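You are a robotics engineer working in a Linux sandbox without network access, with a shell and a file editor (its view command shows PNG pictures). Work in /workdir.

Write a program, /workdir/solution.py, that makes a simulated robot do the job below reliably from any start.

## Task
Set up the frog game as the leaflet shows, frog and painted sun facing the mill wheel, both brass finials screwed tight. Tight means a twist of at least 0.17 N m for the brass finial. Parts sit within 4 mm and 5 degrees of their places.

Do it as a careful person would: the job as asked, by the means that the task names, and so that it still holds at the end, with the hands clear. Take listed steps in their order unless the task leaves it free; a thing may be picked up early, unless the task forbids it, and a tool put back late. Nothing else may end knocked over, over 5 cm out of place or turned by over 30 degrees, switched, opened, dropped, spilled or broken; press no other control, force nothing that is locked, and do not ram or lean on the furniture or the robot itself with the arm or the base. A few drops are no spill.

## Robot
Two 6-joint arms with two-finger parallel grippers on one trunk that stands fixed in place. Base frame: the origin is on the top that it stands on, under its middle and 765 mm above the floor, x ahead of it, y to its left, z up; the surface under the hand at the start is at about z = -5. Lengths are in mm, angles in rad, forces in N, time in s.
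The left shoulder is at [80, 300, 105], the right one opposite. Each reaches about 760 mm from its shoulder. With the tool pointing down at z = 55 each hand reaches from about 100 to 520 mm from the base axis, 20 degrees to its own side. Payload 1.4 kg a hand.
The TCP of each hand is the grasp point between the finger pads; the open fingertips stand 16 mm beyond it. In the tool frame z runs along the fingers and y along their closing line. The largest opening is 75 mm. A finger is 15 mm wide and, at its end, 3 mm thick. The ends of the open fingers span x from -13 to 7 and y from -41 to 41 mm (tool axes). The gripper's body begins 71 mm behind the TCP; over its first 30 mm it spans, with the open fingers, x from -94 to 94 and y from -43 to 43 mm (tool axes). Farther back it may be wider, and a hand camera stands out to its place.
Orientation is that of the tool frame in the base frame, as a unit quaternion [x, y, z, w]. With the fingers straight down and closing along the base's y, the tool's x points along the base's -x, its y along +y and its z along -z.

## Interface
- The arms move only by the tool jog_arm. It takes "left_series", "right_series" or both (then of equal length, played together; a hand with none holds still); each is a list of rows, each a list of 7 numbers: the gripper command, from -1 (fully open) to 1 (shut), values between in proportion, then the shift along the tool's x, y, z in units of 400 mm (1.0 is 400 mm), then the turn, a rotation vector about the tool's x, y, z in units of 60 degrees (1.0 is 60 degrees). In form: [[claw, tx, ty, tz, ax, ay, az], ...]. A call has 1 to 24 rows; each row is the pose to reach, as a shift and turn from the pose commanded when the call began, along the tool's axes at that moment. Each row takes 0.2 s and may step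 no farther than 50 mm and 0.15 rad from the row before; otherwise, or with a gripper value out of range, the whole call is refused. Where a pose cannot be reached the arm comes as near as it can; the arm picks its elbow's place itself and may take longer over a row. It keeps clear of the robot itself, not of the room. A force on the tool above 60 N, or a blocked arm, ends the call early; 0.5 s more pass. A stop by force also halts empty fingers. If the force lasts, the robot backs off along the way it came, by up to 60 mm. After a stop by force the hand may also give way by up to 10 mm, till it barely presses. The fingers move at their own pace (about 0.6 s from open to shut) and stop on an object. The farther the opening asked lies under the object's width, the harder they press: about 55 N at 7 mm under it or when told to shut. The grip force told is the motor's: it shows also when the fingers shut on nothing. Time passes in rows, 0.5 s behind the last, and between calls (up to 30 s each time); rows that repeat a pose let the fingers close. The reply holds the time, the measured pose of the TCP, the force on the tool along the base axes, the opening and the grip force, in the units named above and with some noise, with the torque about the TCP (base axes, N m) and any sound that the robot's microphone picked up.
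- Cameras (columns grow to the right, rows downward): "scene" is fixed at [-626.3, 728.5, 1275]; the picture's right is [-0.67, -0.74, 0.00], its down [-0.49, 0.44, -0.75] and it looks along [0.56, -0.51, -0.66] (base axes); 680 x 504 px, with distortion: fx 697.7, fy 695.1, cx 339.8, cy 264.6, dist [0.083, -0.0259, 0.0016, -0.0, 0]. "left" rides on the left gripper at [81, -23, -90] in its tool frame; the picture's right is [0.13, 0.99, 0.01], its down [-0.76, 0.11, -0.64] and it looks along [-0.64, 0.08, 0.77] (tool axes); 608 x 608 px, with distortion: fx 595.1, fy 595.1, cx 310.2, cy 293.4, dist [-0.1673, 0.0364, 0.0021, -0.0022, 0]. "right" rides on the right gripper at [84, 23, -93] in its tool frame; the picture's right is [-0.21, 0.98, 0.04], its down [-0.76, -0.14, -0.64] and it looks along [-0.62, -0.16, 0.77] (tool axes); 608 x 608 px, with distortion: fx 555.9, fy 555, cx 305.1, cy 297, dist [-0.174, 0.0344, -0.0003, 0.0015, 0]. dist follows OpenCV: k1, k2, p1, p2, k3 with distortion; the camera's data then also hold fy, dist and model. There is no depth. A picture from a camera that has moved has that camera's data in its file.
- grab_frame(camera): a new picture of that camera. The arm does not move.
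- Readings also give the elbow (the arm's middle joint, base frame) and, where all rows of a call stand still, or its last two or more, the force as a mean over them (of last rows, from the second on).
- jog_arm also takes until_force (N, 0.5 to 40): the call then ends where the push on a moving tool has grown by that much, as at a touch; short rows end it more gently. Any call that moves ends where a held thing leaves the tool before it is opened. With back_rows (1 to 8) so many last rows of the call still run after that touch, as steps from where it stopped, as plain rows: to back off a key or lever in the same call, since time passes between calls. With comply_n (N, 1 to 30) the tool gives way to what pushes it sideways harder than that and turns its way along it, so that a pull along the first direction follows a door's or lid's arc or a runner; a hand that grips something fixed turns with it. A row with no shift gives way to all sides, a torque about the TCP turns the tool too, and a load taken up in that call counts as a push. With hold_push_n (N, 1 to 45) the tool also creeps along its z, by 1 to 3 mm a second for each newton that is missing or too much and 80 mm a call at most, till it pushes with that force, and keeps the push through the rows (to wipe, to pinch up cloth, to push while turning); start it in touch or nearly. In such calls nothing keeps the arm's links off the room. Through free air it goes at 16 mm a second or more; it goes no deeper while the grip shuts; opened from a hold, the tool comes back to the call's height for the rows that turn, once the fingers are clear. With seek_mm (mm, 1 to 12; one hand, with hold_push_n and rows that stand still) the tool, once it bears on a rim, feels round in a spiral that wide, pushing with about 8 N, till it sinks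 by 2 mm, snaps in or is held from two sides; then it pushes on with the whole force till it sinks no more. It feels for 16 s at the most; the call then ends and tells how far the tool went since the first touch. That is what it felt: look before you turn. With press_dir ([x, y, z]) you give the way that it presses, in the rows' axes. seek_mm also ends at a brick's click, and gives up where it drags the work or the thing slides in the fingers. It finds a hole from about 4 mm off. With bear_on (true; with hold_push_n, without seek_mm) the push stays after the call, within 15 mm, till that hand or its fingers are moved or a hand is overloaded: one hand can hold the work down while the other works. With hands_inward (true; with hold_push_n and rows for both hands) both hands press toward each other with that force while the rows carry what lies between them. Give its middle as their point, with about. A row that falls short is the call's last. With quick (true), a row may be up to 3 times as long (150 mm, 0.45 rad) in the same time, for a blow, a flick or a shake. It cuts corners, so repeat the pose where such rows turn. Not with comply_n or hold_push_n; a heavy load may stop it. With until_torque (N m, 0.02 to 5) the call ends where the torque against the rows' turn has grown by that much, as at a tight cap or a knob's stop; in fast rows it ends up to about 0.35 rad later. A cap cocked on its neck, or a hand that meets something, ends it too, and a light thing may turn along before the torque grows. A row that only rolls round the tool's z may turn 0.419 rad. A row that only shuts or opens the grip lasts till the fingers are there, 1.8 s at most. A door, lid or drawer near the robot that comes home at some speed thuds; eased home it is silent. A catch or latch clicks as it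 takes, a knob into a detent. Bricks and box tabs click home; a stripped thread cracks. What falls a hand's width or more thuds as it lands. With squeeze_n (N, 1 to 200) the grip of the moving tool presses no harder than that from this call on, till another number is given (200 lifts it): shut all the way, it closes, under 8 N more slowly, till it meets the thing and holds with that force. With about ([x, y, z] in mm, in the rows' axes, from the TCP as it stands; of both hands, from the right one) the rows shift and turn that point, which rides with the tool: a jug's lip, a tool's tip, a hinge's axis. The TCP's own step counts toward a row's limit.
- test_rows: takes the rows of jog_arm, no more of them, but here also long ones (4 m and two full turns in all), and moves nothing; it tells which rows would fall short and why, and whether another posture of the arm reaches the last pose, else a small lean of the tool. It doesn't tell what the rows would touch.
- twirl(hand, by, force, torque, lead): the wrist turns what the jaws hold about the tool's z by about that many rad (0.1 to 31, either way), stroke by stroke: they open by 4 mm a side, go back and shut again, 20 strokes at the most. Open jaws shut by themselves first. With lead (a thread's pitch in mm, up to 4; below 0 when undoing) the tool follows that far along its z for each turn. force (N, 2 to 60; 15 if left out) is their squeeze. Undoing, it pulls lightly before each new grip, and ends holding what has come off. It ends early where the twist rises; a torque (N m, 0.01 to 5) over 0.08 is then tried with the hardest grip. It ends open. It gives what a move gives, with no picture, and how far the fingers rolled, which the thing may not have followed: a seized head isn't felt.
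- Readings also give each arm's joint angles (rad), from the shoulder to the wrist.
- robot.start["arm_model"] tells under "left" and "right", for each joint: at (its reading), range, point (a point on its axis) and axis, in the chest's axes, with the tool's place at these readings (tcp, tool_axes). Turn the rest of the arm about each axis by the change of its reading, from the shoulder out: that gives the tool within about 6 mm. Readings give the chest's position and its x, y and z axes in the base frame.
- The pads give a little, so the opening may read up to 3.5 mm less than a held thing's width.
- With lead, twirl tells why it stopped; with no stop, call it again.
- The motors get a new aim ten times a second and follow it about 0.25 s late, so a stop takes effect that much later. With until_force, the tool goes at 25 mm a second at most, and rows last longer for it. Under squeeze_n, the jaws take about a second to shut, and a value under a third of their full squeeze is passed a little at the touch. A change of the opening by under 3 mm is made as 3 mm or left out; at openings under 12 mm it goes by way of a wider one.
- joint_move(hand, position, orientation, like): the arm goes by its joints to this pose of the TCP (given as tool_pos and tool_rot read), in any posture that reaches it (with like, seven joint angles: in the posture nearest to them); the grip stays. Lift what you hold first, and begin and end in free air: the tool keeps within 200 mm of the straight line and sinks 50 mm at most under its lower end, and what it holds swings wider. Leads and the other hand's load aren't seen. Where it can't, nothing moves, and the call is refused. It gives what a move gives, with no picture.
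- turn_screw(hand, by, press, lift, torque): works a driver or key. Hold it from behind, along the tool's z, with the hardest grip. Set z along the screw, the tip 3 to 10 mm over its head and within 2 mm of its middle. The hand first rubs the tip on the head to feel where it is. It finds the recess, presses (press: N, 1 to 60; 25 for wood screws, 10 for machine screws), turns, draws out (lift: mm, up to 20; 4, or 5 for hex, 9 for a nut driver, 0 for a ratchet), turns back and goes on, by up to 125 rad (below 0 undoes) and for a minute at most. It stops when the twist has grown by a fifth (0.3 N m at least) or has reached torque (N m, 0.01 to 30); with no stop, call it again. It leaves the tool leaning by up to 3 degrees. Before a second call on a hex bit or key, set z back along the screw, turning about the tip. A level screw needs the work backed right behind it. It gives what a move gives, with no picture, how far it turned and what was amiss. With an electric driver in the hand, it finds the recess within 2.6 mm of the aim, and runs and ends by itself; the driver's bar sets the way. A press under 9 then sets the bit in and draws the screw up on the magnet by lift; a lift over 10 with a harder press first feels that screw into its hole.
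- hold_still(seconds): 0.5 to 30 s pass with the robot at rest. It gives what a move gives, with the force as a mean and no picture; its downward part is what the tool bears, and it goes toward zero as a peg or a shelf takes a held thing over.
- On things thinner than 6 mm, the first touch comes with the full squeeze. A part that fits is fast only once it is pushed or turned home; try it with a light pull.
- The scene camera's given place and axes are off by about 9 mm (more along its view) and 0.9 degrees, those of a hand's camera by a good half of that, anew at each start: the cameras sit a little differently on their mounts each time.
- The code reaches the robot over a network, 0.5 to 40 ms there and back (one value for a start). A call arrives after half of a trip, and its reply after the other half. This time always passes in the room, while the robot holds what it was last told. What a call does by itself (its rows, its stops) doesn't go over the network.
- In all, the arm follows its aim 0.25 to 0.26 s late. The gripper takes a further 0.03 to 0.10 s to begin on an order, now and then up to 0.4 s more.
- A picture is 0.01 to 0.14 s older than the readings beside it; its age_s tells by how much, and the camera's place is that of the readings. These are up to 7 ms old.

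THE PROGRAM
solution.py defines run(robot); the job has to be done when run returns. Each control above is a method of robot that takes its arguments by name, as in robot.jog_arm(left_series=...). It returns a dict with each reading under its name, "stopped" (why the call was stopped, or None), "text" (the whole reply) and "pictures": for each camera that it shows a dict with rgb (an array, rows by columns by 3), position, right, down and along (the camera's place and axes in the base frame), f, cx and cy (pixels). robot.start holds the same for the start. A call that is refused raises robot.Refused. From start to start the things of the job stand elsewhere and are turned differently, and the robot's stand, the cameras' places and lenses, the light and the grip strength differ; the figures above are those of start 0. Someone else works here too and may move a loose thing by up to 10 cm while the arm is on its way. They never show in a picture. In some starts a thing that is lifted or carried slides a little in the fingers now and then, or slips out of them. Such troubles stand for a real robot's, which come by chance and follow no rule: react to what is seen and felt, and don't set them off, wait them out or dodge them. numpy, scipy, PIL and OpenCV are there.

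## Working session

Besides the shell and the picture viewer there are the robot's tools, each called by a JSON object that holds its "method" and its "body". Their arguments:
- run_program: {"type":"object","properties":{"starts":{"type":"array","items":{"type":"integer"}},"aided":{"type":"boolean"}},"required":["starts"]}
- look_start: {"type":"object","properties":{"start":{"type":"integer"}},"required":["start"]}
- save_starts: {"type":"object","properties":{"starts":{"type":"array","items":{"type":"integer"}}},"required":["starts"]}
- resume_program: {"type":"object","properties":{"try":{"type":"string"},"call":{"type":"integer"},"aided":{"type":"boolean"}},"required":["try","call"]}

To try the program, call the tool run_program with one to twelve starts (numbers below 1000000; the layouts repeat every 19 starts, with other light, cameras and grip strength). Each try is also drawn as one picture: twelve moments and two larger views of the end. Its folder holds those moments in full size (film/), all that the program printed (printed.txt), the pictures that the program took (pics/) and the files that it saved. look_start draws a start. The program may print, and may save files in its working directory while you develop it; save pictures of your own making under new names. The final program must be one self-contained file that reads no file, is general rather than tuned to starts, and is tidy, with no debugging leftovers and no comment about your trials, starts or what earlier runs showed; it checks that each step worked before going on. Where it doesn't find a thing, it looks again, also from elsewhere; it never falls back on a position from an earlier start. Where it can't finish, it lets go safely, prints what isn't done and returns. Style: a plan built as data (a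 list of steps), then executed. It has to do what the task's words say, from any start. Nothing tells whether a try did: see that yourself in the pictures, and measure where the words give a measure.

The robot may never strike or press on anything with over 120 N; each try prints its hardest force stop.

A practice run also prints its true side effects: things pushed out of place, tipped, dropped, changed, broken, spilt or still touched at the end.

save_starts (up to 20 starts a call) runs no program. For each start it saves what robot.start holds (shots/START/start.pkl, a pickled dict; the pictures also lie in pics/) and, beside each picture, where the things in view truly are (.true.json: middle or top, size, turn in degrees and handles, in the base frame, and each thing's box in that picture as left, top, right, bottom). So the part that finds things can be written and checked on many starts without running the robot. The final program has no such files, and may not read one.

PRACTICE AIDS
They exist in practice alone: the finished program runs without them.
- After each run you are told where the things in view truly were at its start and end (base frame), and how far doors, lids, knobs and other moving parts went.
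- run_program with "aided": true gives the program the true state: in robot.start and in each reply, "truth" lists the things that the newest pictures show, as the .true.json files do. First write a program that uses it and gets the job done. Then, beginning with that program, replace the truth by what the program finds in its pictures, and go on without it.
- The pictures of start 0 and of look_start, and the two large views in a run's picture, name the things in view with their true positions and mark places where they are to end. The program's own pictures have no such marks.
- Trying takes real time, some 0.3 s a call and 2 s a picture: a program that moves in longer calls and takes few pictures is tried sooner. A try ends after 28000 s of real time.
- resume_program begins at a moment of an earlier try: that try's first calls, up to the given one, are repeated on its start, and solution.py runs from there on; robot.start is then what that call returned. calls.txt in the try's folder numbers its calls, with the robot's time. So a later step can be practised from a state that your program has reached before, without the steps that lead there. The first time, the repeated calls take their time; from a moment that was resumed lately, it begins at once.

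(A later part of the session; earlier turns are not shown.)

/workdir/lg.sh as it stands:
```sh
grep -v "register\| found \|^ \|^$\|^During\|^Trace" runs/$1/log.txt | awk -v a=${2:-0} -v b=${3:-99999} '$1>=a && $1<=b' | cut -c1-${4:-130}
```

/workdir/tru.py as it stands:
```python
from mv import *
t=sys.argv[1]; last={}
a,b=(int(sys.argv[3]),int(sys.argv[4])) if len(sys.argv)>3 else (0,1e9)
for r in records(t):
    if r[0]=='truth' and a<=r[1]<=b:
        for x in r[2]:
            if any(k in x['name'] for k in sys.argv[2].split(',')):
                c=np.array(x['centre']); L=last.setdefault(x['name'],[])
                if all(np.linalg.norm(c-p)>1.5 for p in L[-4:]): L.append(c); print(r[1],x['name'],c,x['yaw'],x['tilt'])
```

```bash
cd /workdir && cat src/e_room.py
```

```text
# ---------------------------------------------------------------- keeping clear

OFF_LIMITS = [[(-60, -55, -20), (55, 55, 900)], [(475, 175, -20), (900, 900, 230)], [(560, 90, -20), (900, 900, 230)],
              [(300, 345, -20), (900, 900, 600)], [(370, 290, -20), (900, 900, 600)], [(30, -410, -20), (130, -190, 8)]]
UNSEEN_TABLE = [[(-100, -900, -20), (900, -400, 90)], [(200, -400, -20), (900, 230, 90)],
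                [(170, -200, -20), (900, 220, 155)], [(510, -900, -20), (900, 900, 290)]]
UNSEEN_ROUND_CABINET = [[(-600, -650, -60), (400, 650, 23)], [(-280, 110, -60), (120, 430, 98)],
                        [(130, -480, -60), (400, 60, 233)]]
BEHIND_CABINET = [[(150, 150, -60), (400, 450, 15)]]
APPROACH, TILE = 36.0, 40.0
DIRECT_LIMIT, STOP_COST = 3.0, 1.5
FOLDED = np.array([-0.65, 1.8, 1.4])
LOOKING = np.array([tool_rot(*angles) for angles in itertools.product(
    np.arange(-180, 180, 15) * DEG, np.arange(0, 71, 14) * DEG, np.arange(-110, 111, 22) * DEG)])


@dataclass(eq=False)
class Thing:
    kind: Kind
    pose: np.ndarray
    seat: np.ndarray = None

    @property
    def middle(self):
        return apply(self.pose, self.kind.solid.middle)

    @property
    def rests(self):
        """The ways in which it can lie, each as near to its present pose as its symmetry allows."""
        return np.array([max((rest @ twin for twin in self.kind.twins), key=lambda r: r[2, :3] @ self.pose[2, :3])
                         for rest in self.kind.rests[:self.kind.stable]])


@dataclass
class Pick:
    """A way to take a grip: the fingers come askew, so that the thing turns as they shut, and with room to spare."""
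    skew: np.ndarray
    spare: int
    cost: float


@dataclass
class Move:
    """A grip on a thing, and the pose to bring it to: the goal of this number, or a stop if there is none."""
    grip: np.ndarray
    width: int
    pick: Pick
    pose: np.ndarray
    goal: int
    cost: float


PICKS = [Pick(np.eye(4), 12, 0), Pick(np.eye(4), 7, 0.5)] + sorted(
    (Pick(about(PAD * Z, turn([x, 0, z], 10 * DEG)), 14 + 3 * (abs(x) + abs(z)), 1.2 * (x * x + z * z) ** 0.6)
     for x in range(-2, 3) for z in range(-2, 3) if 0 < abs(x) + abs(z) < 4), key=lambda pick: pick.cost)


def box_distance(points, bounds):
    out = np.maximum(bounds[0] - points, points - bounds[1])
    return np.linalg.norm(out.clip(0), axis=-1) + out.max(-1).clip(None, 0)


def arm_balls(arm, joints, width, laden):
    """Centres and radii of balls that fill the hand with its load, and then the arm's links."""
    shoulder, elbow, pitch, wrist, tool = arm.links(joints)
    camera = arm.mount[:3, 3]
    balls = [gripper_balls(width), [(*camera, 21)], [(*(u * camera + (1 - u) * np.array([-10, 0, -110])), 16)
                                                   for u in (0.3, 0.65)]]
    if laden and arm.load:
        balls.append(np.c_[apply(arm.held, arm.load.kind.balls[:, :3]), arm.load.kind.balls[:, 3]])
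    chain = [(tool, np.vstack(balls)), (pitch, [(0, 0, 0, 42), (0, 0, 40, 40)]),
             (elbow, [(-60, 0, z, 40) for z in range(0, 241, 48)]),
             (shoulder, [(0, 0, z, 48) for z in range(104, 265, 53)])]
    centres = [np.asarray(b)[:, :3] @ np.swapaxes(f[..., :3, :3], -1, -2) + f[..., None, :3, 3] for f, b in chain]
    return np.concatenate(centres, -2).astype(np.float32), np.concatenate([np.asarray(b)[:, 3] for _, b in chain])


class Room:
    """What is known to stand on the table."""

    FAR = 40.0

    def __init__(self, arms):
        self.arms = arms
        self.things = []
        self.keep_out(np.eye(4), UNSEEN_TABLE)
        self.table = 0.0
        self.random = np.random.default_rng(0)

    def keep_out(self, pose, boxes):
        """Sets the zones that the arms stay out of, beside those that are always off limits."""
        self.zones = [(np.eye(4), np.array(b)) for b in OFF_LIMITS] + [(pose, np.array(b)) for b in boxes]

    def of(self, name):
        return [t for t in self.things if t.kind.name == name]

    def screens(self, point, skip=()):
        """The things that may hide something at a point."""
        return [(t.kind.solid, t.pose, 0.7) for t in self.things
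                if t not in skip and np.linalg.norm(t.middle - point) < 60 + 2.5 * t.kind.solid.radius]

    def level(self, points):
        """The height of whatever bears a thing that lies at each of the points."""
        points = np.asarray(points)
        height = np.full(points.shape[:-1], self.table)
        for thing in self.things:
            if thing.kind.name in BEARERS:
                over = (np.abs(apply(inv(thing.pose), points)[..., :2]) < thing.kind.bounds[0, 1, :2]).all(-1)
                height = np.where(over, np.maximum(height, thing.pose[2, 3]), height)
        return height

    def bare(self, eye, points):
        """Whether the points show from an eye past the big things."""
        return ~np.any([t.kind.solid.hides(apply(inv(t.pose), points), apply(inv(t.pose), eye))
                        for t in self.things if np.ptp(t.kind.solid.corners[:, 2]) > 60 < t.kind.solid.radius], 0)

    def spots(self, centre=(0, 0), radius=np.inf, step=TILE):
        """A grid of places on the table, within the right arm's reach, where a part could lie."""
        cabinet = self.of("cabinet")[0].pose
        grid = block(np.arange(-420, 200, step), np.arange(-540, 500, step), [0])
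        spots = apply(cabinet, grid[box_distance(grid, np.array(BEHIND_CABINET[0])) > 20])
        far = np.linalg.norm(spots[:, :2] - self.arms[0].base[:2], axis=1)
        spots = spots[(far > 110) & (far < 660) & (spots[:, 0] > -60) & (np.hypot(*(spots[:, :2] - centre[:2]).T) < radius)]
        return np.c_[spots[:, :2], self.level(spots)]

    def boxes(self, skip=()):
        held = [arm.load for arm in self.arms]
        return [(t.pose, b) for t in self.things if t not in skip and t not in held for b in t.kind.bounds]

    def distance(self, points, radii, boxes):
        """How far balls stay from the boxes, up to FAR."""
        flat, reach = points.reshape(-1, 3), np.broadcast_to(radii, points.shape[:-1]).ravel()
        apart = np.full(len(flat), self.FAR, np.float32)
        low, high = flat.T - (reach + self.FAR), flat.T + (reach + self.FAR)
        least, most = low.min(1), high.max(1)
        for pose, bounds in boxes:
            corners = apply(pose, block(*bounds.T))
            a, b = corners.min(0), corners.max(0)
            if (a < most).all() and (b > least).all():
                near = np.flatnonzero(low[2] < b[2])
                for k in (0, 1):
                    near = near[(low[k, near] < b[k]) & (high[k, near] > a[k])]
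                apart[near] = np.minimum(apart[near], box_distance(apply(inv(pose), flat[near]), bounds) - reach[near])
        return apart.reshape(points.shape[:-1])

    def clearance(self, arm, joints, width=None, skip=()):
        """The least distance of the arm from everything else, for each row of joints.

        With a width, it is that of the empty hand opened so far, with the other arm out of the way.
        """
        joints = np.reshape(joints, (-1, 6))
        if not 0 < len(joints) <= 1000:
            return np.concatenate([[]] + [self.clearance(arm, joints[k:k + 1000], width, skip) for k in range(0, len(joints), 1000)])
        points, radii = arm_balls(arm, joints, round(width or arm.width), width is None)
        bulk = radii > 15
        apart = np.minimum(self.distance(points, radii, self.boxes(skip)), points[..., 2] - radii - self.table)
        apart[:, radii > 0] = apart[:, radii > 0].clip(None, self.distance(points[:, radii > 0], radii[radii > 0], self.zones))
        apart -= 4 * bulk
        hand = slice(0, len(radii) - 12)
        column = np.hypot(*(points[:, hand, :2] - arm.base[:2]).T).T - 62
        apart[:, hand] = np.minimum(apart[:, hand], np.maximum(column, points[:, hand, 2] - 160) - radii[hand])
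        least = apart.min(1)
        front = np.flatnonzero(bulk[hand])[-3:]
        own = np.linalg.norm(points[:, front, None] - points[:, None, -8:], axis=-1) - radii[front, None] - radii[-8:]
        least = np.minimum(least, own.min((1, 2)) + 10)
        for other in self.arms:
            if other is not arm and width is None:
                centres, sizes = arm_balls(other, other.joints, round(other.width), True)
                centres, sizes = np.vstack([centres, other.base]), np.r_[sizes, 70]
                near = (np.linalg.norm(centres[:, None] - points[:, 0], axis=-1) < 420).any(0)
                between_arms = cdist(points[near].reshape(-1, 3), centres) - sizes
                least[near] = np.minimum(least[near], (between_arms.min(1).reshape(-1, len(radii)) - radii).min(1) - 45)
        return least

    def route(self, arm, goal, margin, dead_ends):
        """Rows of joints from the present one to `goal`, with room to spare and round the dead ends, or None."""
        start = arm.joints
        ends = self.clearance(arm, [start, goal])
        end_points = arm.forward(np.array([start, goal]))[:, :3, 3]

        def free(a, b):
            way = np.linspace(a, b, int(effort(a, b) / 0.035) + 2)
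            from_ends = np.linalg.norm(arm.forward(way)[:, None, :3, 3] - end_points, axis=-1)
            needed = np.minimum(margin, (np.minimum(ends, margin) - 1.5 + 0.15 * from_ends).min(1))
            return all(effort(way, end).min() > 0.25 for end in dead_ends) and (self.clearance(arm, way) >= needed).all()

        def raised(joints):
            lifts = [arm.solve(shift(0, 0, up) @ arm.forward(joints)) for up in (40, 90)]
            fold = FOLDED - joints[1:4]
            bends = [(-0.15, 0, 0), (-0.35, 0, 0), (-0.3, -0.2, 0), (-0.6, 0, 0), (-0.4, 0.3, -0.3), fold / 2, fold]
            return [q for q, room in lifts if room > 0.02] + [
                np.clip(joints + [0, *bend, 0, 0], *(arm.range.T + arm.offset + [[0.03], [-0.03]])) for bend in bends]

        if free(start, goal):
            return [start, goal]
        around = (start + goal) / 2 + self.random.normal(size=(150, 6)) * [0.4, 0.35, 0.35, 0.4, 0.3, 0.5] - [0, 0.3, 0, 0, 0, 0]
        around = around[arm.solve(arm.forward(around))[1] > 0.05]
        nodes = np.vstack([raised(start), raised(goal), around])
        nodes = np.vstack([start, nodes[self.clearance(arm, nodes) > margin][:60], goal])
        lengths, checked = effort(nodes[:, None], nodes) + 0.15, {}
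        lengths[0, -1] = np.inf
        for _ in range(500):
            total, before = dijkstra(lengths, indices=0, return_predecessors=True)
            if not np.isfinite(total[-1]):
                break
            path = [len(nodes) - 1]
            while path[0]:
                path.insert(0, before[path[0]])
            for leg in zip(path, path[1:]):
                if leg not in checked:
                    checked[leg] = free(*nodes[list(leg)])
                if not checked[leg]:
                    lengths[leg] = np.inf
                    break
            else:
                return list(nodes[path])
        return None

    def in_sight(self, arm, eyes, point, skip=()):
        """For each eye, how much of what lies at a point is left in view by things and the other arm."""
        other, = (a for a in self.arms if a is not arm)
        spots = point + 8 * np.vstack([np.eye(3), -np.eye(3)[:2]])
        if other.load:
            outline = apply(other.load.pose, other.load.kind.balls[:, :3])
            far = np.linalg.norm((outline - point) * [1, 1, 2], axis=1)
            spots = self.random.permutation(outline[far < far.min() + 35])[:16]
        lines = spots[:, None] + np.linspace(0.25, 1, 18)[:, None, None, None] ** 2 * (eyes - spots[:, None])
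        centres, sizes = arm_balls(other, other.joints, round(other.width), False)
        apart = (cdist(lines.reshape(-1, 3), centres) - sizes).min(1).reshape(lines.shape[:-1])
        return (np.minimum(apart, self.distance(lines, 0.0, self.boxes(skip))).min(0) > 1).mean(0)

    def vantages(self, arm, point, distance, skip=(), steep=0.5):
        """Joints from which the hand's camera sees `point` just beyond the fingertips, the sides
        from which it then looks, and the share that is hidden."""
        rots = LOOKING.copy()
        sight = arm.mount[:3, 3] + distance * unit(np.array([0, 0, 50]) - arm.mount[:3, 3])
        rots[:, :3, 3] = point - rots[:, :3, :3] @ sight
        joints, room = arm.solve(rots)
        eyes = (rots @ arm.mount)[:, :3, 3]
        good = np.flatnonzero((room > 0.08) & (joints[:, 1] > -0.5) & (unit(eyes - point)[:, 2] > steep))
        good = good[::len(good) // 150 + 1]
        good = good[self.clearance(arm, joints[good]) > 22]
        hidden = 1 - self.in_sight(arm, eyes[good], point, skip) if len(good) else np.zeros(0)
        return joints[good], unit(eyes[good] - point), hidden

    # ------------------------------------------------------------ grips

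    def hand_costs(self, arm, thing, tools, opening, wanted):
        """The cost of bringing the hand through several poses (the first axis); infinite where it can't be done."""
        costs, opening = np.full(wanted.shape, np.inf), np.broadcast_to(opening, wanted.shape)[wanted]
        joints, room = arm.solve(np.array(tools)[:, wanted])
        room = room.min(0)
        own = np.where(room > 0.04, 0.06 / room.clip(0.02), np.inf)
        for width, stage in itertools.product(np.unique(opening), joints):
            left = np.isfinite(own) & (opening == width)
            clear = self.clearance(arm, stage[left], min(width, OPEN_WIDTH), [thing])
            own[left] += np.where(clear > -2, 0.7 / (1 + clear.clip(0)) ** 1.3 - 1.5 * clear.clip(None, 0), np.inf)
        costs[wanted] = own
        return costs

    def grip_costs(self, arm, thing, poses, above, wanted=True, pick=PICKS[0]):
        """The cost of each grip on a thing at each of some poses.

        The hand must be able to come and go along its fingers, and to hold the thing at the poses `above` that one.
        """
        kind, poses = thing.kind, np.reshape(poses, (-1, 1, 4, 4))
        tools = poses @ kind.grips @ pick.skew
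        stages = [tools @ shift(0, 0, -back) for back in (0, APPROACH / 2, APPROACH)]
        stages += [shift(0, 0, a) @ tools if np.isscalar(a) else poses @ a @ kind.grips for a in above]
        return self.hand_costs(arm, thing, stages, kind.widths + pick.spare, wanted & (tools[..., 2, 2] < -0.1))

    def pick_costs(self, arm, thing, shunned):
        """The cost of each grip on a thing where it lies, and the best way to take that grip."""
        kind, costs = thing.kind, []
        for pick in PICKS:
            wanted = np.min(costs, 0) > pick.cost + 0.3 if costs else True
            costs.append(self.grip_costs(arm, thing, thing.pose, [kind.rise], wanted, pick)[0] + pick.cost)
            for k in np.flatnonzero(np.isfinite(costs[-1])):
                if not kind.admits(kind.grips[k] @ pick.skew, min(kind.widths[k] + pick.spare, OPEN_WIDTH) - 3):
                    costs[-1][k] = np.inf
        unlucky = sum(2 * np.exp(-(np.linalg.norm(rotvec(inv(tool) @ thing.pose @ kind.grips), axis=1) / 0.3) ** 2)
                      for tool in shunned)
        return np.min(costs, 0) + kind.costs + unlucky, np.argmin(costs, 0)

    def free_spots(self, arm, thing):
        """A few places in easy reach where a thing can be set down for a new grip."""
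        cabinet, radius = self.of("cabinet")[0].pose, thing.kind.solid.radius
        spots = self.spots(step=20.0)
        spots = spots[(np.abs(apply(inv(cabinet), spots)[:, 1]) < 400) & (spots[:, 2] < self.table + 30)]
        flat = np.ptp(self.level(spots[:, None] + lathe((radius, 0), sides=12)), axis=1) < 1
        upright = [(pose, b) for pose, b in self.boxes([thing]) if apply(pose, block(*b.T))[:, 2].max() > self.table + 12]
        clear = self.distance(spots + 10 * Z, radius, self.zones + upright)
        costs = np.abs(np.linalg.norm(spots[:, :2] - arm.base[:2], axis=1) - 290) / 5 - clear.clip(None, 30)
        chosen = []
        for k in np.argsort(costs):
            if clear[k] > 3 and flat[k] and all(np.linalg.norm(spots[k] - s) > 90 for s in chosen):
                chosen.append(spots[k])
        return chosen

    def stops(self, arm, thing, rests, count):
        """Poses in which a thing could rest at a few free places."""
        return np.reshape([shift(spot) @ turn(Z, yaw * DEG) @ rest for spot in self.free_spots(arm, thing)[:count]
                           for yaw in range(0, 360, 20) for rest in rests], (-1, 4, 4))

    def way_down(self, arm):
        """A pose of the tool that sets its load down at a free place, or None."""
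        tools = self.stops(arm, arm.load, arm.load.rests, 3) @ inv(arm.held)
        stages = [tools, tools @ shift(0, 0, -APPROACH), shift(0, 0, arm.load.kind.rise) @ tools]
        costs = self.hand_costs(arm, arm.load, stages, round(arm.width) + 12, tools[:, 2, 2] < -0.1)
        return tools[costs.argmin()] if np.isfinite(costs).any() else None

    def next_move(self, arm, thing, goals, above, shunned=()):
        """The grip to take now, and the pose to bring the thing to: a goal, or a stop for a new grip."""
        kind = thing.kind
        now, picks = self.pick_costs(arm, thing, shunned)
        if not np.isfinite(now).any():
            raise Trouble(f"the {kind.name} can't be gripped where it is")
        last = self.grip_costs(arm, thing, goals, above) + 4 * np.abs(goals[:, 2, 1:2])
        poses, total = goals, now + last
        upright_or_same = thing.rests[list({0, np.argmax(thing.rests[:, 2, :3] @ thing.pose[2, :3])})]
        for limit, count, rests in ((DIRECT_LIMIT, 4, upright_or_same), (4 * DIRECT_LIMIT, 2, thing.rests)):
            if total.min() > limit and kind.small:
                stops = self.stops(arm, thing, rests, count)
                costs = self.grip_costs(arm, thing, stops, [20])
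                onward = STOP_COST + (costs + last.min(0) + kind.costs).min(1)
                for _ in range(2):
                    by_grip = (costs + onward[:, None]).min(0, initial=np.inf)
                    onward = np.minimum(onward, STOP_COST + (costs + by_grip + kind.costs).min(1))
                poses = np.concatenate([poses, stops])
                total = np.vstack([total, now + costs + onward[:, None]])
        if not np.isfinite(total.min()):
            raise Trouble(f"no grip brings the {kind.name} to its place")
        pose, grip = np.unravel_index(total.argmin(), total.shape)
        return Move(kind.grips[grip], kind.widths[grip], PICKS[picks[grip]], poses[pose],
                    pose if pose < len(goals) else None, total.min())


def effort(a, b):
    return np.linalg.norm((a - b) * [1, 1, 0.8, 0.6, 0.5, 0.4], axis=-1)
```

```bash
cd /workdir && cat src/d_arm.py
```

```text
# ---------------------------------------------------------------- the arms

UPPER_ARM, FOREARM, WRIST_LINK = 264.06, np.array([-60.0, 0, 245.0]), 74.0
TCP_FROM_WRIST = np.array([44.0, 0, 166.25])
LINK_MASSES = (1.4, 1.0, 0.45, 1.1)
FRICTION_LAG = np.array([0.11, 0.17, 0.14, 0.10, 0.15, 0.19]) * DEG
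BACKLASH = np.array([0.1, 0.02, 0.02, 0.01, 0.04, 0.02]) * DEG
PLAY_TORQUE = np.array([1, 0.5, 0.5, 0.1, 0.05, 0.03])
STIFFNESS = np.array([80, 80, 80, 10, 10, 10]) * 1000.0
WIGGLE = np.outer([1, -0.85, 0.7, -0.6, 0.5, -0.4, 0.3, -0.2, 0.1, 0], [0.45, 0.5, -0.5, -0.5, 0.5, 0.5]) * DEG


class Arm:
    """One arm: its kinematics, the errors of its readings, and its moves.

    Joints are counted alike for both arms: yaw, shoulder, elbow, wrist pitch, wrist yaw, roll.
    `motors` are joint angles as read; `joints` are the true ones.  `load` is the thing in the
    fingers, `held` its pose on the tool and `burden` its weight.
    """

    def __init__(self, robot, name):
        self.robot, self.name = robot, name
        start, used = robot.start, [0, 1, 3, 4, 5, 6]
        model = start["arm_model"][name]
        self.side = 1 if name == "left" else -1
        self.signs = np.array([-self.side, 1, 1, 1, -self.side, -self.side])
        self.zero = np.array([0, 0, 0, 0, np.pi / 2, 0])
        self.range = np.sort((np.array(model["range"])[used] - self.zero[:, None]) * self.signs[:, None])
        self.base = np.array([*model["point"][0][:2], start["chest position"][2]])
        self.stand = shift(self.base)
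        self.offset, self.sag, self.play = np.zeros(6), np.zeros(6), np.zeros(6)
        self.lash, self.droop = np.zeros(6), np.zeros(6)
        self.motors = None
        self.claw = -1.0
        self.load, self.held, self.burden = None, np.eye(4), 0.0
        self.note(start)
        self.commanded = self.read
        self.told_mount = inv(self.read) @ View(start["pictures"][name]).told
        self.mount = self.told_mount
        self.camera_solid = Solid([apply(self.mount, block((-14, 14), (-14, 14), (-26, 2))),
                                   np.vstack([apply(self.mount, block((-4, 4), (-8, 0), [-20])),
                                              block([-10], (-4, 4), (-150, -140))])], 10)

    def links(self, joints):
        """Poses of the shoulder, elbow, wrist pitch joint, wrist and tool."""
        q = np.asarray(joints, float)
        shoulder = self.stand @ spins(2, q[..., 0]) @ shift(20, 0, 0) @ spins(1, q[..., 1])
        elbow = shoulder @ shift(0, 0, UPPER_ARM) @ spins(1, q[..., 2])
        pitch = elbow @ shift(FOREARM) @ spins(1, q[..., 3])
        wrist = pitch @ shift(0, 0, WRIST_LINK) @ spins(0, q[..., 4])
        return shoulder, elbow, pitch, wrist, wrist @ spins(2, q[..., 5]) @ shift(TCP_FROM_WRIST)

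    def forward(self, joints):
        return self.links(joints)[-1]

    def solve(self, poses):
        """Joints for tool poses, and how far (rad) they stay within the limits; below 0 is out of reach."""
        poses = inv(self.stand) @ np.asarray(poses)
        wrist = poses[..., :3, 3] - poses[..., :3, :3] @ TCP_FROM_WRIST
        yaw, radius = np.arctan2(wrist[..., 1], wrist[..., 0]), np.hypot(wrist[..., 0], wrist[..., 1])
        rot = spins(2, -yaw) @ poses
        pitch = np.arctan2(rot[..., 0, 2], rot[..., 2, 2]) % (2 * np.pi)
        out = radius - 20 - WRIST_LINK * np.sin(pitch)
        up = wrist[..., 2] - WRIST_LINK * np.cos(pitch)
        fore = np.linalg.norm(FOREARM)
        cos = (out ** 2 + up ** 2 - UPPER_ARM ** 2 - fore ** 2) / (2 * UPPER_ARM * fore)
        bend = np.arccos(np.clip(cos, -1, 1))
        shoulder = np.arctan2(out, up) - np.arctan2(fore * np.sin(bend), UPPER_ARM + fore * np.cos(bend))
        elbow = bend + np.arctan2(-FOREARM[0], FOREARM[2])
        joints = np.stack([yaw, shoulder, elbow, pitch - shoulder - elbow, -np.arcsin(np.clip(rot[..., 1, 2], -1, 1)),
                           np.arctan2(rot[..., 1, 0], rot[..., 1, 1])], -1)
        motors = joints - self.offset
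        room = np.minimum(motors - self.range[:, 0], self.range[:, 1] - motors).min(-1)
        return joints, np.min([room, np.where(cos < 1, bend - 0.2, 0.8 - cos), (radius - 60) / 300], 0)

    def least_turn(self, tool, point, axis):
        """The least angle by which a tool pose must be turned about an axis through a point to come within reach."""
        angles = np.arange(56) * DEG
        return angles[self.solve([about(point, turn(axis, a)) @ tool for a in angles])[1].clip(None, 0.05).argmax()]

    def motors_at(self, reading):
        return self.solve(self.stand @ shift(-self.base) @ reading)[0]

    def reading_at(self, motors):
        return shift(self.base) @ inv(self.stand) @ self.forward(motors)

    def loads(self, joints):
        """The torque that gravity puts on each joint, in N m."""
        shoulder, elbow, pitch, wrist, tool = self.links(joints)
        p = [f[..., :3, 3] for f in (shoulder, elbow, pitch, wrist, tool)]
        middles = [(p[0] + p[1]) / 2, (p[1] + p[2]) / 2, 0.3 * p[2] + 0.7 * p[3], 0.8 * p[3] + 0.2 * p[4]]
        axes = [shoulder[..., :3, 1]] * 3 + [wrist[..., :3, 0], tool[..., :3, 2]]
        torques = [np.zeros(p[0].shape[:-1])]
        for axis, k in zip(axes, (0, 1, 2, 3, 3)):
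            lever = sum(m * (c - p[k]) for m, c in zip(LINK_MASSES[k:], middles[k:]))
            torques.append((np.cross(lever, -9.81e-3 * Z) * axis).sum(-1))
        return np.stack(torques, -1)

    def errors(self, joints, lash):
        loads = self.loads(joints)
        return self.offset + self.sag * loads + self.play * np.tanh(loads / PLAY_TORQUE) - BACKLASH * lash

    def true_joints(self, motors, lash):
        return motors + self.errors(motors + self.offset, lash)

    def motor_joints(self, joints, lash):
        return joints - self.errors(joints, lash)

    @property
    def joints(self):
        return self.true_joints(self.motors, self.lash)

    @property
    def tool(self):
        return self.forward(self.joints)

    def note(self, reply):
        """Takes in the readings of a reply."""
        self.read = frame(Rotation.from_quat(reply[self.name + "_tool_rot"]).as_matrix(),
                          reply[self.name + "_tool_pos"])
        self.width = reply[self.name + "_width"]
        self.force = np.array(reply[self.name + "_wrist_force"])
        self.torque = np.array(reply[self.name + "_ft_torque"])
        self.moved_to(self.motors_at(self.read))
        if self.load:
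            self.load.pose = self.tool @ self.held

    def moved_to(self, motors):
        if self.motors is not None:
            self.lash = np.clip(self.lash + (motors - self.motors) / (0.12 * DEG), -1, 1)
        self.motors = motors

    def picture(self):
        view = View(self.robot.grab_frame(camera=self.name)["pictures"][self.name], self)
        self.moved_to(self.motors_at(view.told @ inv(self.told_mount)))
        view.joints, view.lash, view.width = self.motors, self.lash, self.width
        view.pose = self.tool @ self.mount
        view.screens = [(gripper_solid(round(self.width)), self.tool, 1.0)]
        return view

    def yielding(self, joints, force):
        """How far the joints' commands must lead for the middle of the load to be pushed with a force."""
        shoulder, elbow, pitch, wrist, tool = self.links(joints)
        point = tool @ self.held @ [*(self.load.kind.solid.middle if self.load else (0, 0, 0)), 1]
        hinges = [(self.stand, 2), (shoulder, 1), (elbow, 1), (pitch, 1), (wrist, 0), (wrist, 2)]
        return np.stack([np.cross(f[..., :3, k], (point - f[..., 3])[..., :3]) @ force for f, k in hinges], -1) / STIFFNESS

    def commands(self, joints, lash, lead, push):
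        """The poses to command for true joints, so that the load is borne and pushed with a force."""
        motors = self.motor_joints(joints, lash) + self.yielding(joints, self.burden * Z + push) + self.droop + lead
        return self.reading_at(np.clip(motors, self.range[:, 0] + 0.004, self.range[:, 1] - 0.004))

    def send(self, poses, **options):
        """Sends commanded poses as rows."""
        poses = in_steps([self.commanded, *poses], 48, 0.145)
        while True:
            rows, origin = [], inv(self.commanded)
            for pose in poses[:20]:
                step = origin @ pose
                if rows and np.linalg.norm(rotvec(step)) > 2.4:
                    break
                rows.append([float(v) for v in (self.claw, *step[:3, 3] / 400, *rotvec(step) / (60 * DEG))])
            reply = self.robot.jog_arm(**{self.name + "_series": rows}, **options)
            self.note(reply)
            self.cut_short = bool(reply["stopped"]) or "out of reach" in reply["text"]
            self.commanded = self.read if self.cut_short else poses[len(rows) - 1]
            poses = poses[len(rows):]
            if self.load and self.claw == 1 and (self.width < 2 or "left the tool" in str(reply["stopped"])):
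                raise Lost(self.load, "has slipped out of the fingers")
            if self.cut_short or not poses:
                return

    def follow(self, path, pace=40.0, rest=0, push=0.0):
        """Moves through true joint angles, at most `pace` mm a row, and stands still for `rest` rows."""
        path = np.vstack([self.joints, path])
        dense = np.vstack([np.linspace(a, b, int(np.abs(b - a).max() / (pace / 4000)) + 2)[1:]
                           for a, b in zip(path, path[1:])])
        way = np.clip((dense - np.vstack([np.tile(path[0], (4, 1)), dense])[:len(dense)]) / (0.1 * DEG), -1, 1)
        aims, poses = self.commands(dense, way, FRICTION_LAG * way, push), [self.commanded]
        for aim, following in zip(aims, aims[1:]):
            far, angle = gap(poses[-1], following)
            if far > pace or angle > pace / 300:
                poses.append(aim)
        self.send(poses[1:] + [aims[-1]] * (1 + rest))

    def glide(self, tools, pace=12.0, rest=0, push=0.0):
        """Moves the tool in straight lines through poses."""
        joints, room = self.solve(in_steps([self.tool, *tools], 6, 0.04))
        if room.min() < -0.1:
            raise Trouble(f"a place is out of the {self.name} arm's reach")
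        self.follow(joints, pace, rest, push)

    def shake(self, goal, size=1.0, push=0.0):
        """Goes to a pose close by with a fading wiggle, which works the joints through their friction."""
        self.send(self.commands(self.solve(goal)[0], 0, size * WIGGLE, push))

    def weigh(self):
        """Learns the load's weight from how far it draws the joints from their commands."""
        self.shake(self.tool)
        per_newton = self.yielding(self.joints, Z)
        self.burden = max(0, (self.motors_at(self.commanded) - self.motors) @ per_newton / (per_newton @ per_newton))

    def trim(self, goal, point, gains):
        """Shifts later commands by shares of what a point on the tool misses at `goal`.  Gives the miss."""
        miss, askew = apply(goal, point) - apply(self.tool, point), rotvec(goal @ inv(self.tool))
        askew *= max(0, 1 - 0.3 * DEG / (np.linalg.norm(askew) + 1e-9)) * gains[0]
        better = shift(miss * gains) @ about(apply(goal, point), turn(askew)) @ goal
        self.droop = np.clip(self.droop + self.solve(better)[0] - self.solve(goal)[0], -0.1, 0.1)
        return miss

    def settle(self, goal, point=(0, 0, 0), within=0.5, tries=4):
        """Brings a point on the tool to rest where `goal` puts it."""
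        for _ in range(tries):
            self.shake(goal)
            miss = self.trim(goal, point, np.full(3, 0.7))
            if np.linalg.norm(miss * [1, 1, 0.4]) < within:
                break

    def relax(self):
        """Takes the command back to where the tool is, so that it pushes on nothing."""
        self.droop, self.burden = np.zeros(6), 0.0
        self.send([self.read])

    def set_width(self, width):
        self.claw = float(np.clip(1 - 2 * width / OPEN_WIDTH, -1, 1))

    def grip(self, width, **options):
        self.set_width(width)
        self.send([self.commanded], **options)


def sight_fingers(arm, views):
    """Finds where the camera sits against the fingers, which stay sharp in a mean of pictures."""
    mean = copy.copy(views[0])
    mean.rgb, mean.screens = np.mean([v.rgb for v in views], 0, np.float32), []
    vars(mean).pop("grain", None)
    mean.pose = mount = arm.told_mount
    rot, spread = mount[:3, :3], np.diag([7, 7, 7, 0.4 * DEG, 0.4 * DEG, 0.4 * DEG])
    doubt = np.block([[rot, np.cross(mount[:3, 3], rot.T).T], [np.zeros((3, 3)), rot]]) @ spread
    fit = max((fit_solid([mean], gripper_solid(round(mean.width)), np.eye(4), doubt, (), (30, 20, 12, 8, 5, 3, 2, 2),
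                         0.01, shift(rot @ off)) for off in block(range(-18, 19, 6), range(-18, 19, 6), (-11, 0, 11))),
              key=lambda f: f.score)
    trace('fingers', arm.name, fit.score, fit.pose[:3, 3], rotvec(fit.pose) / DEG)
    arm.finger_mount, arm.mount_doubt = mount, spread
    if fit.score > 0.35:
        arm.finger_mount = inv(fit.pose) @ mount
        arm.mount_doubt = spread @ np.linalg.cholesky(4 * np.linalg.inv(fit.info) + np.diag([0.003] * 3 + [0.1] * 3))
    arm.mount = arm.finger_mount


def calibrate(arms, views, cabinet):
    """Fits the arms' errors and the cabinet's pose to the views that show it.  Gives how far each misses it."""
    usual = np.array([np.zeros(6), [0, 0.03, 0.06, 0.2, 0.5, 0.1], [0, 0.25, 0.1, 0.11, 0.11, 0.04]]) * DEG
    doubt = np.array([[0.7, 0.5, 0.5, 4, 4, 4], [0, 0.015, 0.06, 0.12, 0.3, 0.3], [0, 0.07, 0, 0.07, 0.04, 0.03]]) * DEG
    chest, showing = np.mean([arm.base for arm in arms], 0), [view for view in views if view.on_cabinet is not None]

    def adopt(v):
        for arm, w in zip(arms, v[6:].reshape(len(arms), 27)):
            arm.offset, arm.sag, arm.play = usual + doubt * w[:18].reshape(3, 6)
            arm.stand = about(chest, turn([0.2 * v[4], 1.5 * v[5], 0], DEG)) @ shift(arm.base + w[18:21])
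            arm.mount = arm.finger_mount @ twist(arm.mount_doubt @ w[21:])
        return shift(cabinet.pose[:3, 3] + 100 * v[:3]) @ turn(Z, heading(cabinet.pose) + v[3])

    def misses(v):
        placed, out = adopt(v), [v]
        for arm in arms:
            own = [(view.joints, view.lash, inv(view.on_cabinet)) for view in showing if view.arm is arm]
            if own:
                motors, lash, seen = (np.array(column) for column in zip(*own))
                miss = inv(placed) @ arm.forward(arm.true_joints(motors, lash)) @ arm.mount @ seen
                miss = np.c_[miss[:, :3, 3] / 0.5, rotvec(miss) / (0.1 * DEG)]
                out.append((miss / (1 + (miss ** 2).mean(1, keepdims=True) / 4) ** 0.4).ravel())
        return np.concatenate(out)

    cabinet.pose = adopt(least_squares(misses, np.zeros(6 + 27 * len(arms)), max_nfev=60).x)
    for view in views:
        tool = view.arm.forward(view.arm.true_joints(view.joints, view.lash))
        view.pose, view.screens[0] = tool @ view.arm.mount, (view.screens[0][0], tool, 1.0)
    return np.array([gap(view.pose @ inv(view.on_cabinet), cabinet.pose)[0] for view in showing])
```

```bash
cd /workdir && sh lg.sh 047_start48 480 760 150 | head -70; python3 tru.py 047_start48 cabinet,rack,post 0 2000 | head -50
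```

```text
481   shut 15.20 [-0.3 -0.4 -1.5]
482   lift 0 [-0.5 -0.1 -2.2]
483   weight 0.99 15.20
483 ## held
491   cabinet (2.28 0.00) (1.31 0.00)
492    locate 3 [0.1, 0.1, 0.1] 0.80 484 [-0.7 -0.7 1.7] [-0.7 0.9 0.2] 0.11
501    locate 1 [0.1, 0.1] 0.83 266 [-0.4 0.9 0.2] [0.0 -0.1 -0.0] 0.14
501   hover [-1.0 1.0 1.5] [-0.0 0.1 -0.2]
506    locate 1 [0.1, 0.1] 0.85 265 [-0.2 -0.3 0.3] [0.0 0.0 0.0] 0.19
506   hover [-0.7 0.6 0.3] [0.1 0.3 0.1]
509    locate 1 [0.1, 0.1] 0.85 266 [-0.7 0.3 0.3] [0.0 -0.1 0.0] 0.11
509   hover [-1.1 -0.3 0.8] [0.1 0.2 0.0]
514    locate 1 [0.1, 0.1] 0.85 266 [-0.6 0.4 0.4] [0.1 -0.0 -0.0] 0.12
514   hover [-0.6 -0.1 -0.1] [-0.0 0.2 0.1]
518   dip [0.1 0.0 -6.6]
520   lowered 1 [0.5 0.5 0.4] [0.4 -0.7 -0.1]
525  sits rl 0.69 [0.2 0.0 -0.6] [0.2 -0.0 -0.2]
525 ## step 6 post
535  examine post 0.87 1408.16 (0.24 0.00) 0.92
535  move 3 0.64 0
539  take post 26 0.79 493.05 [0.1 0.1 -0.3]
541   shut 25.10 [-0.4 -0.4 -0.9]
542   lift 0 [-1.2 -1.1 -2.3]
543   weight 0.36 25.10
543 ## held
551   cabinet (0.68 0.00) (1.07 0.00)
552    locate 3 [0.1, 0.1, 1.5] 0.77 1438 [0.6 -0.5 1.2] [0.7 -0.2 -0.1] 1.81
560    locate 1 [1.5, 0.1] 0.79 924 [0.5 0.0 0.4] [-0.0 0.1 0.2] 1.59
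560   hover [0.0 -0.2 -0.7] [0.1 0.2 -0.3]
564   dip [-0.4 0.4 -5.4]
569   lowered 1 [-0.2 0.2 -0.7] [-0.0 0.1 0.0]
574  sits l 0.74 [1.1 -1.0 -1.1] [0.8 1.0 0.2]
578   cabinet (0.62 0.00)
586  examine post 0.45 1392.89 (2.09 0.02) 0.43
586 LOST the post is not where it was
604 survey 7 1140 [40.0 0.0 0.0 0.0]
651 survey 18 759 [128.0 6.0 1.0 0.0]
701 survey 20 732 [79.0 183.0 88.0 18.0]
701 TROUBLE a post is not to be found
720 survey 7 1141 [40.0 0.0 0.0 0.0]
7 frog game cabinet [ 404. -251.   30.] -94.0 0
7 grooved post [273. -46.  78.] -91.0 0
7 grooved post [413. -48.  78.] -176.0 0
548 grooved post [ 503. -385.  140.] 176.0 1
559 grooved post [ 505. -384.  135.] 176.0 0
573 grooved post [ 505. -384.  102.] 176.0 0
672 frog game cabinet [ 405. -216.   30.] -89.0 0
672 grooved post [ 517. -339.  102.] -179.0 0
672 grooved post [413. -40.  78.] -176.0 0
701 frog game cabinet [ 369. -114.   30.] -77.0 0
701 grooved post [ 504. -209.  102.] -167.0 2
701 grooved post [373.  67.  78.] -163.0 0
720 frog game cabinet [ 396. -120.   30.] -68.0 0
720 grooved post [ 545. -194.  102.] -159.0 2
720 grooved post [375.  71.  78.] -163.0 0
725 grooved post [ 544. -196.  102.] -158.0 0
899 grooved post [ 504. -384.  161.] 176.0 0
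926 grooved post [ 504. -384.  164.] 176.0 0
958 grooved post [   0. -577.   68.] 100.0 0
958 grooved post [375.  71.  78.] -163.0 0
976 grooved post [ 503. -384.  138.] 176.0 1
1038 grooved post [ 544. -200.  139.] -159.0 0
1049 grooved post [ 545. -195.  136.] -158.0 0
1063 grooved post [ 544. -196.  102.] -158.0 0
1063 grooved post [375.  71.  78.] -163.0 0
```

```bash
cd /workdir && python3 mv.py 047_start48 375 574 586 && cat src/f_find.py
```

```text
# ---------------------------------------------------------------- finding things

BEARERS = ("cabinet", "board", "rack")
PARTS = {"panel": 1, "fence": 2, "post": 2, "wheel": 1, "frog": 1, "bridge": 2, "finial": 2, "fork": 2}
BEHIND_BOARD = block((170, 210, 250), (-240, -200, -160), [0])


def spread(mm, degrees):
    return np.diag(np.r_[np.broadcast_to(mm, 3), np.broadcast_to(degrees, 3) * DEG])


def spread_about(axes, doubt):
    """A doubt that holds along and about `axes`, which is a pose in the thing's own frame."""
    rot = axes[:3, :3]
    return np.block([[rot, np.cross(axes[:3, 3], rot.T).T], [np.zeros((3, 3)), rot]]) @ doubt


def lying_doubt(kind, pose, mm, degrees):
    """A doubt along the room's axes, about the middle of a thing."""
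    return spread_about(inv(pose) @ shift(apply(pose, kind.solid.middle)), spread(mm, degrees))


def ways_to_lie(kind, yaws=None):
    """Poses on the ground at the origin, turned in steps that move the outline by a few mm."""
    poses = []
    for rest in kind.rests:
        reach = np.linalg.norm(apply(rest, kind.solid.corners)[:, :2], axis=1).max()
        alike = sum((rest @ twin @ inv(rest))[2, 2] > 0.999 for twin in kind.twins)
        low, high = yaws or (0, 2 * np.pi / alike)
        poses += [turn(Z, yaw) @ rest for yaw in np.linspace(low, high, int((high - low) * reach / 8) + 2)[:-1]]
    return np.array(poses)


def overlap(one, other):
    """How deep two things would lie in each other."""
    return -min(b.kind.solid.distance(apply(inv(b.pose) @ a.pose, a.kind.core)).min()
                for a, b in ((one, other), (other, one)))


def likeness(colours, kind):
    """1 for colours that are those of a kind, down to 0 for those far from it."""
    red, green, blue = np.moveaxis(colours + 0.01, -1, 0)
    return np.clip(2 - np.hypot(green / red - kind.tint[0], blue / red - kind.tint[1]) / kind.tint[2], 0, 1)


def colours_at(views, points, screens):
    """The colours of the points, wherever they show."""
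    colours = [np.zeros((0, 3))]
    for view in views:
        uv = view.project(points)
        shown = view.inside(uv)
        for solid, pose, _ in [*screens, *view.screens]:
            shown &= ~solid.hides(apply(inv(pose), points), apply(inv(pose), view.pose[:3, 3]), 1.5)
        colours.append(sample(view.image, uv)[shown])
    return np.vstack(colours)


def judged(fit, kind, views, screens):
    """A fit with its score marked down where the colour is not that of the kind."""
    colours = colours_at(views, apply(fit.pose, kind.core), screens)
    fit.score *= 0.5 + 0.5 * likeness(np.median(colours, 0), kind) if len(colours) else 0.5
    return fit


def sun_side(views, pose, screens):
    """Above 0 if the sun is painted on the +y face of a panel at this pose, below 0 if on the other."""
    votes = 0
    for view in views:
        side = unit(apply(inv(pose), view.pose[:3, 3]) - SUN)[1]
        disc = SUN + block(range(-16, 17, 4), [3 * np.sign(side)], range(-12, 21, 4))
        colours = colours_at([view], apply(pose, disc), screens)
        votes += side * np.where(colours[:, 2] < 0.3 * colours[:, 0], 1, -1).sum()
    return votes


class Finder:
    """Finds things by their outlines in a set of views."""

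    SCALE = 3

    def __init__(self, room, views):
        self.room, self.views = room, views
        self.clear = [view.open_map()[::self.SCALE, ::self.SCALE].copy() for view in views]
        self.unknown = [clear.copy() for clear in self.clear]
        self.maps = [view.edge_maps(self.SCALE, view.open_map()) for view in views]
        for thing in room.things:
            self.strike_out(thing)

    def strike_out(self, thing):
        """Takes the edges that a known thing accounts for out of the maps."""
        solid = thing.kind.solid
        for view, maps, unknown in zip(self.views, self.maps, self.unknown):
            _, uv, normal, _ = shown_edges(view, solid, thing.pose, ())
            u, v = np.rint(uv.T / self.SCALE + MAP_BORDER).astype(int)
            for slant, down, right in itertools.product((-1, 0, 1), range(-2, 3), range(-2, 3)):
                cells = (slants(normal) + slant) % SLANTS, v + down, u + right
                maps[cells] = maps[cells].clip(None, 0)
            if len(uv) and thing.kind.name not in BEARERS:
                unknown *= view.open_map([(solid, thing.pose, 0.0)])[::self.SCALE, ::self.SCALE]
                maps[:] = maps * np.pad(unknown, MAP_BORDER)

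    def shares(self, spots, radius):
        """For each view and spot, how well the ground round the spot shows."""
        around = radius * 0.5 * block((-1, 0, 1), (-1, 0, 1), (0,)) + 15 * Z
        return np.array([sample(clear, view.project(spots[:, None] + around) / self.SCALE, cv2.BORDER_CONSTANT).mean(1)
                         * self.room.bare(view.pose[:3, 3], spots + 25 * Z)
                         * np.minimum(1, (300 + 2 * radius) / np.linalg.norm(view.pose[:3, 3] - spots, axis=1))
                         for view, clear in zip(self.views, self.clear)])

    def tinted(self, kind):
        """For each view, a map of what is not yet known and has the colour of a kind."""
        return [cv2.GaussianBlur(likeness(view.image[::self.SCALE, ::self.SCALE], kind) ** 3 * unknown, (0, 0), 2)
                for view, unknown in zip(self.views, self.unknown)]

    def busy(self, kind, spots, count):
        """The spots where most views show edges in a kind's colour that nothing accounts for."""
        shares, inner = self.shares(spots, 30.0), slice(MAP_BORDER, -MAP_BORDER)
        edges = [sample(cv2.GaussianBlur(maps[:, inner, inner].max(0).clip(0) * (tinted + 0.03), (0, 0), 8),
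                        view.project(spots[None] + 15 * Z) / self.SCALE)[0]
                 for view, maps, tinted in zip(self.views, self.maps, self.tinted(kind))]
        return spots[np.argsort(-(shares * np.sqrt(edges)).sum(0) / (shares.sum(0) + 0.7))[:count]]

    def search(self, kind, spots, poses, count):
        """The likeliest of the poses, each tried all over the tiles round some spots."""
        ticks, tinted, found = np.arange(-TILE / 2, TILE / 2, 2.5), self.tinted(kind), []
        core = kind.core[::len(kind.core) // 5 + 1] @ np.swapaxes(poses[:, :3, :3], 1, 2) + poses[:, None, :3, 3]
        tiles = []
        for places in spots[:, None] + block(ticks, ticks, (0,)):
            if kind.name in PARTS:
                places[:, 2] = self.room.level(places)
            high = places[:, 2] > self.room.table + 30
            tiles += [tile for tile in (places[high], places[~high]) if len(tile)]
        middles = np.array([tile.mean(0) for tile in tiles])
        for tile, middle, share in zip(tiles, middles, self.shares(middles, kind.solid.radius).T):
            best, total = [k for k in np.argsort(-share)[:5] if share[k] > 0.2], np.zeros((len(poses), len(tile)))
            for k in best:
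                view = self.views[k]
                uv = view.project(middle + core)[:, :, None] + (view.project(tile) - view.project(middle))
                total += sweep(view, self.maps[k], self.SCALE, kind.solid, shift(middle) @ poses, tile - middle)
                total += 0.2 * sample(tinted[k], uv / self.SCALE).mean(1)
            found += [(total[k].max() / (len(best) + 1), shift(tile[total[k].argmax()]) @ poses[k])
                      for k in np.argsort(-total.max(1))[:3] if len(best) > 1]
        chosen = []
        for _, pose in sorted(found, key=lambda f: -f[0]):
            if len(chosen) < count and not any(far < 10 and angle < 0.3 for far, angle in (gap(pose, p) for p in chosen)):
                chosen.append(pose)
        return chosen

    def refine(self, kind, pose, mm, degrees):
        middle = apply(pose, kind.solid.middle)
        share = self.shares(middle[None] - 15 * Z, kind.solid.radius)[:, 0]
        views = [self.views[k] for k in np.argsort(-share)[:7] if share[k] > 0.15]
        screens = self.room.screens(middle)
        fit = fit_solid(views, kind.solid, pose, lying_doubt(kind, pose, mm, degrees), screens, (12, 8, 5, 3, 2, 2), 0.9)
        return judged(fit, kind, views, screens)

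    def adopt(self, name, fits, least):
        """Adds the best of the fits that lies in no known thing to the room.  Gives the new thing, or None."""
        for fit in sorted(fits, key=lambda f: -f.weight):
            thing = Thing(KINDS[name], fit.pose)
            others = [t for t in self.room.things if t.kind.name not in BEARERS]
            if fit.weight > least and all(overlap(thing, other) < 2 for other in others):
                trace('found', name, fit.weight, thing.middle)
                if name == "panel" and sun_side(self.views, thing.pose, self.room.screens(thing.middle)) < 0:
                    thing.pose = thing.pose @ turn(Z, np.pi)
                self.room.things.append(thing)
                self.strike_out(thing)
                return thing
        return None

    def find_part(self, name, spots, least):
        kind = KINDS[name]
        poses = self.search(kind, self.busy(kind, spots, 40), ways_to_lie(kind), 10)
        return self.adopt(name, [self.refine(kind, pose, 3, 6) for pose in poses], least)

    def find_fixture(self, kind, spots):
        """Finds a thing that stands on the table, about in line with the cabinet."""
        room = self.room
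        ahead = heading(room.of("cabinet")[0].pose)
        spots = np.c_[spots[:, :2], np.full(len(spots), room.table)]
        poses = self.search(kind, spots, ways_to_lie(kind, (ahead - 0.45, ahead + 0.45)), 5)
        return self.adopt(kind.name, [self.refine(kind, pose, (6, 6, 1.5), (0.2, 0.3, 2)) for pose in poses], 0.45)

    def find_at(self, name, pose):
        """Finds a part that stands at about this pose."""
        kind, middle = KINDS[name], apply(pose, KINDS[name].solid.middle)
        views = [self.views[k] for k in np.argsort(-self.shares(middle[None] - 15 * Z, 60.0)[:, 0])[:6]]
        poses = [pose @ about(kind.solid.middle, turn(Z, yaw * DEG)) for yaw in range(-6, 7, 3)]
        doubt = lying_doubt(kind, pose, 3, 2)
        return self.adopt(name, [find_solid(views, kind.solid, poses, 14, doubt, self.room.screens(middle), 0.9)], 0.4)

    def find_rack(self):
        """Finds the rack with the posts, the fences and the panel in it."""
        rack = self.find_fixture(LADEN_RACK, self.open_ground())
        for name, place in RACK_PLACES if rack else ():
            self.find_at(name, rack.pose @ place)

    def open_ground(self):
        """The spots where a board would lie clear of the known ones."""
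        spots = self.room.spots()
        for thing in self.room.things:
            if thing.kind.name in BEARERS:
                spots = spots[(np.abs(apply(inv(thing.pose), spots)[:, :2]) > thing.kind.bounds[0, 1, :2] + [130, 95]).any(1)]
        return spots

    def find_fixtures(self):
        """Finds the big things that are not yet known.  Gives whether none is missing."""
        room = self.room
        if not room.of("board"):
            self.find_fixture(KINDS["board"], self.open_ground())
        if not room.of("rack"):
            self.find_rack()
        if not room.of("leaflet"):
            self.find_fixture(KINDS["leaflet"], apply(room.of("cabinet")[0].pose, BEHIND_BOARD))
        return all(room.of(name) for name in ("board", "rack", "leaflet"))

    def find_parts(self, spots, least):
        """Finds the parts that are not yet known.  Gives whether none is missing."""
        for name, count in PARTS.items():
            while len(self.room.of(name)) < count and self.find_part(name, spots, least):
                pass
        return all(len(self.room.of(name)) == count for name, count in PARTS.items())
```

View /workdir/v/a.png

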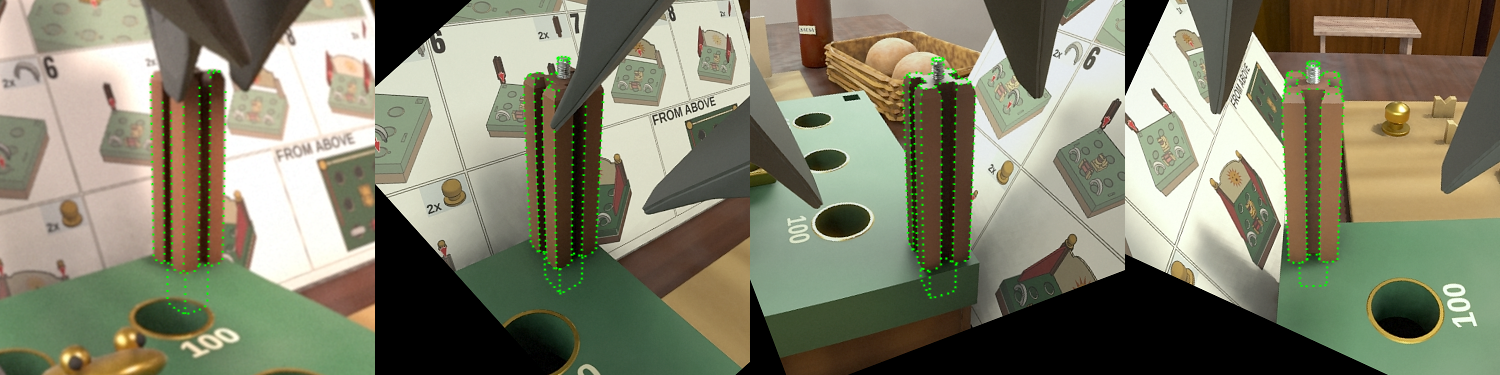

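```bash
cd /workdir && sh lg.sh 047_start52 370 420 150 | head -40; python3 tru.py 047_start52 wheel,fork,cabinet 300 2000 | head -30; df -h /workdir | tail -1; ls runs | wc -l; du -sh runs
```

```text
376   cabinet (0.91 0.00) (1.65 0.00)
377    locate 3 [0.1, 0.1, 0.1] 0.72 570 [0.3 -2.0 -0.9] [-0.0 -5.3 0.3] 0.58
377 AGAIN the wheel has slid in the fingers
385   cabinet (0.84 0.00) (1.95 0.00)
386    locate 3 [0.1, 0.1, 0.1] 0.69 555 [0.2 -0.4 -1.6] [-0.0 -4.4 0.1] 0.28
393    locate 1 [0.1, 0.1] 0.72 390 [0.6 -1.8 -0.9] [-0.0 -2.0 0.0] 0.34
393   hover [0.7 -1.8 -1.2] [-2.2 0.5 -0.7]
396    locate 1 [0.1, 0.1] 0.75 390 [0.3 -0.4 -0.1] [-0.0 -0.7 0.0] 0.08
396   hover [-0.1 -0.8 -0.5] [-1.0 0.1 -0.5]
400    locate 1 [0.1, 0.1] 0.75 391 [0.6 -0.1 -0.0] [-0.0 -1.0 0.0] 0.06
400   hover [0.7 -0.7 0.5] [-1.1 0.4 -0.6]
403    locate 1 [0.1, 0.1] 0.74 390 [-0.0 -0.7 -0.5] [-0.0 -0.6 0.1] 0.09
403   hover [0.3 -0.5 -0.0] [-0.8 0.2 -0.4]
407   dip [-0.0 0.2 -6.3]
409   lowered 1 [0.2 1.8 -1.6] [0.6 -0.6 0.0]
414  sits rl 0.66 [0.7 2.2 -0.8] [0.9 0.6 0.3]
416 TROUBLE the right arm finds no place to look from
416 TROUBLE the right arm finds no place to look from
416 TROUBLE the right arm finds no place to look from
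416 TROUBLE the right arm finds no place to look from
416 TROUBLE the right arm finds no place to look from
416 TROUBLE the right arm finds no place to look from
416 TROUBLE the right arm finds no place to look from
416 TROUBLE the right arm finds no place to look from
416 TROUBLE the right arm finds no place to look from
416 FAILED 3 the right arm finds no place to look from
416 ## end
302 frog game cabinet [ 357. -353.   30.] -102.0 0
302 mill fork [ 269. -361.   72.] -102.0 0
302 mill fork [ 254. -563.   33.] 67.0 0
302 mill wheel [ 280. -620.   24.] -154.0 11
315 mill fork [ 278. -310.   97.] 77.0 1
326 mill fork [ 280. -307.   90.] 78.0 1
331 mill fork [ 279. -308.   91.] 78.0 1
332 mill fork [ 269. -361.   72.] -102.0 0
345 mill fork [ 280. -308.   72.] 78.0 0
373 mill wheel [ 276. -337.  110.] 75.0 21
383 mill wheel [ 273. -334.  105.] 76.0 20
392 mill wheel [ 275. -336.  103.] 77.0 20
395 mill wheel [ 274. -335.  104.] 77.0 20
413 mill wheel [ 275. -333.   84.] 78.0 11
/dev/vda        252G  7.5G   74G  10% /
95
5.3G	runs
```

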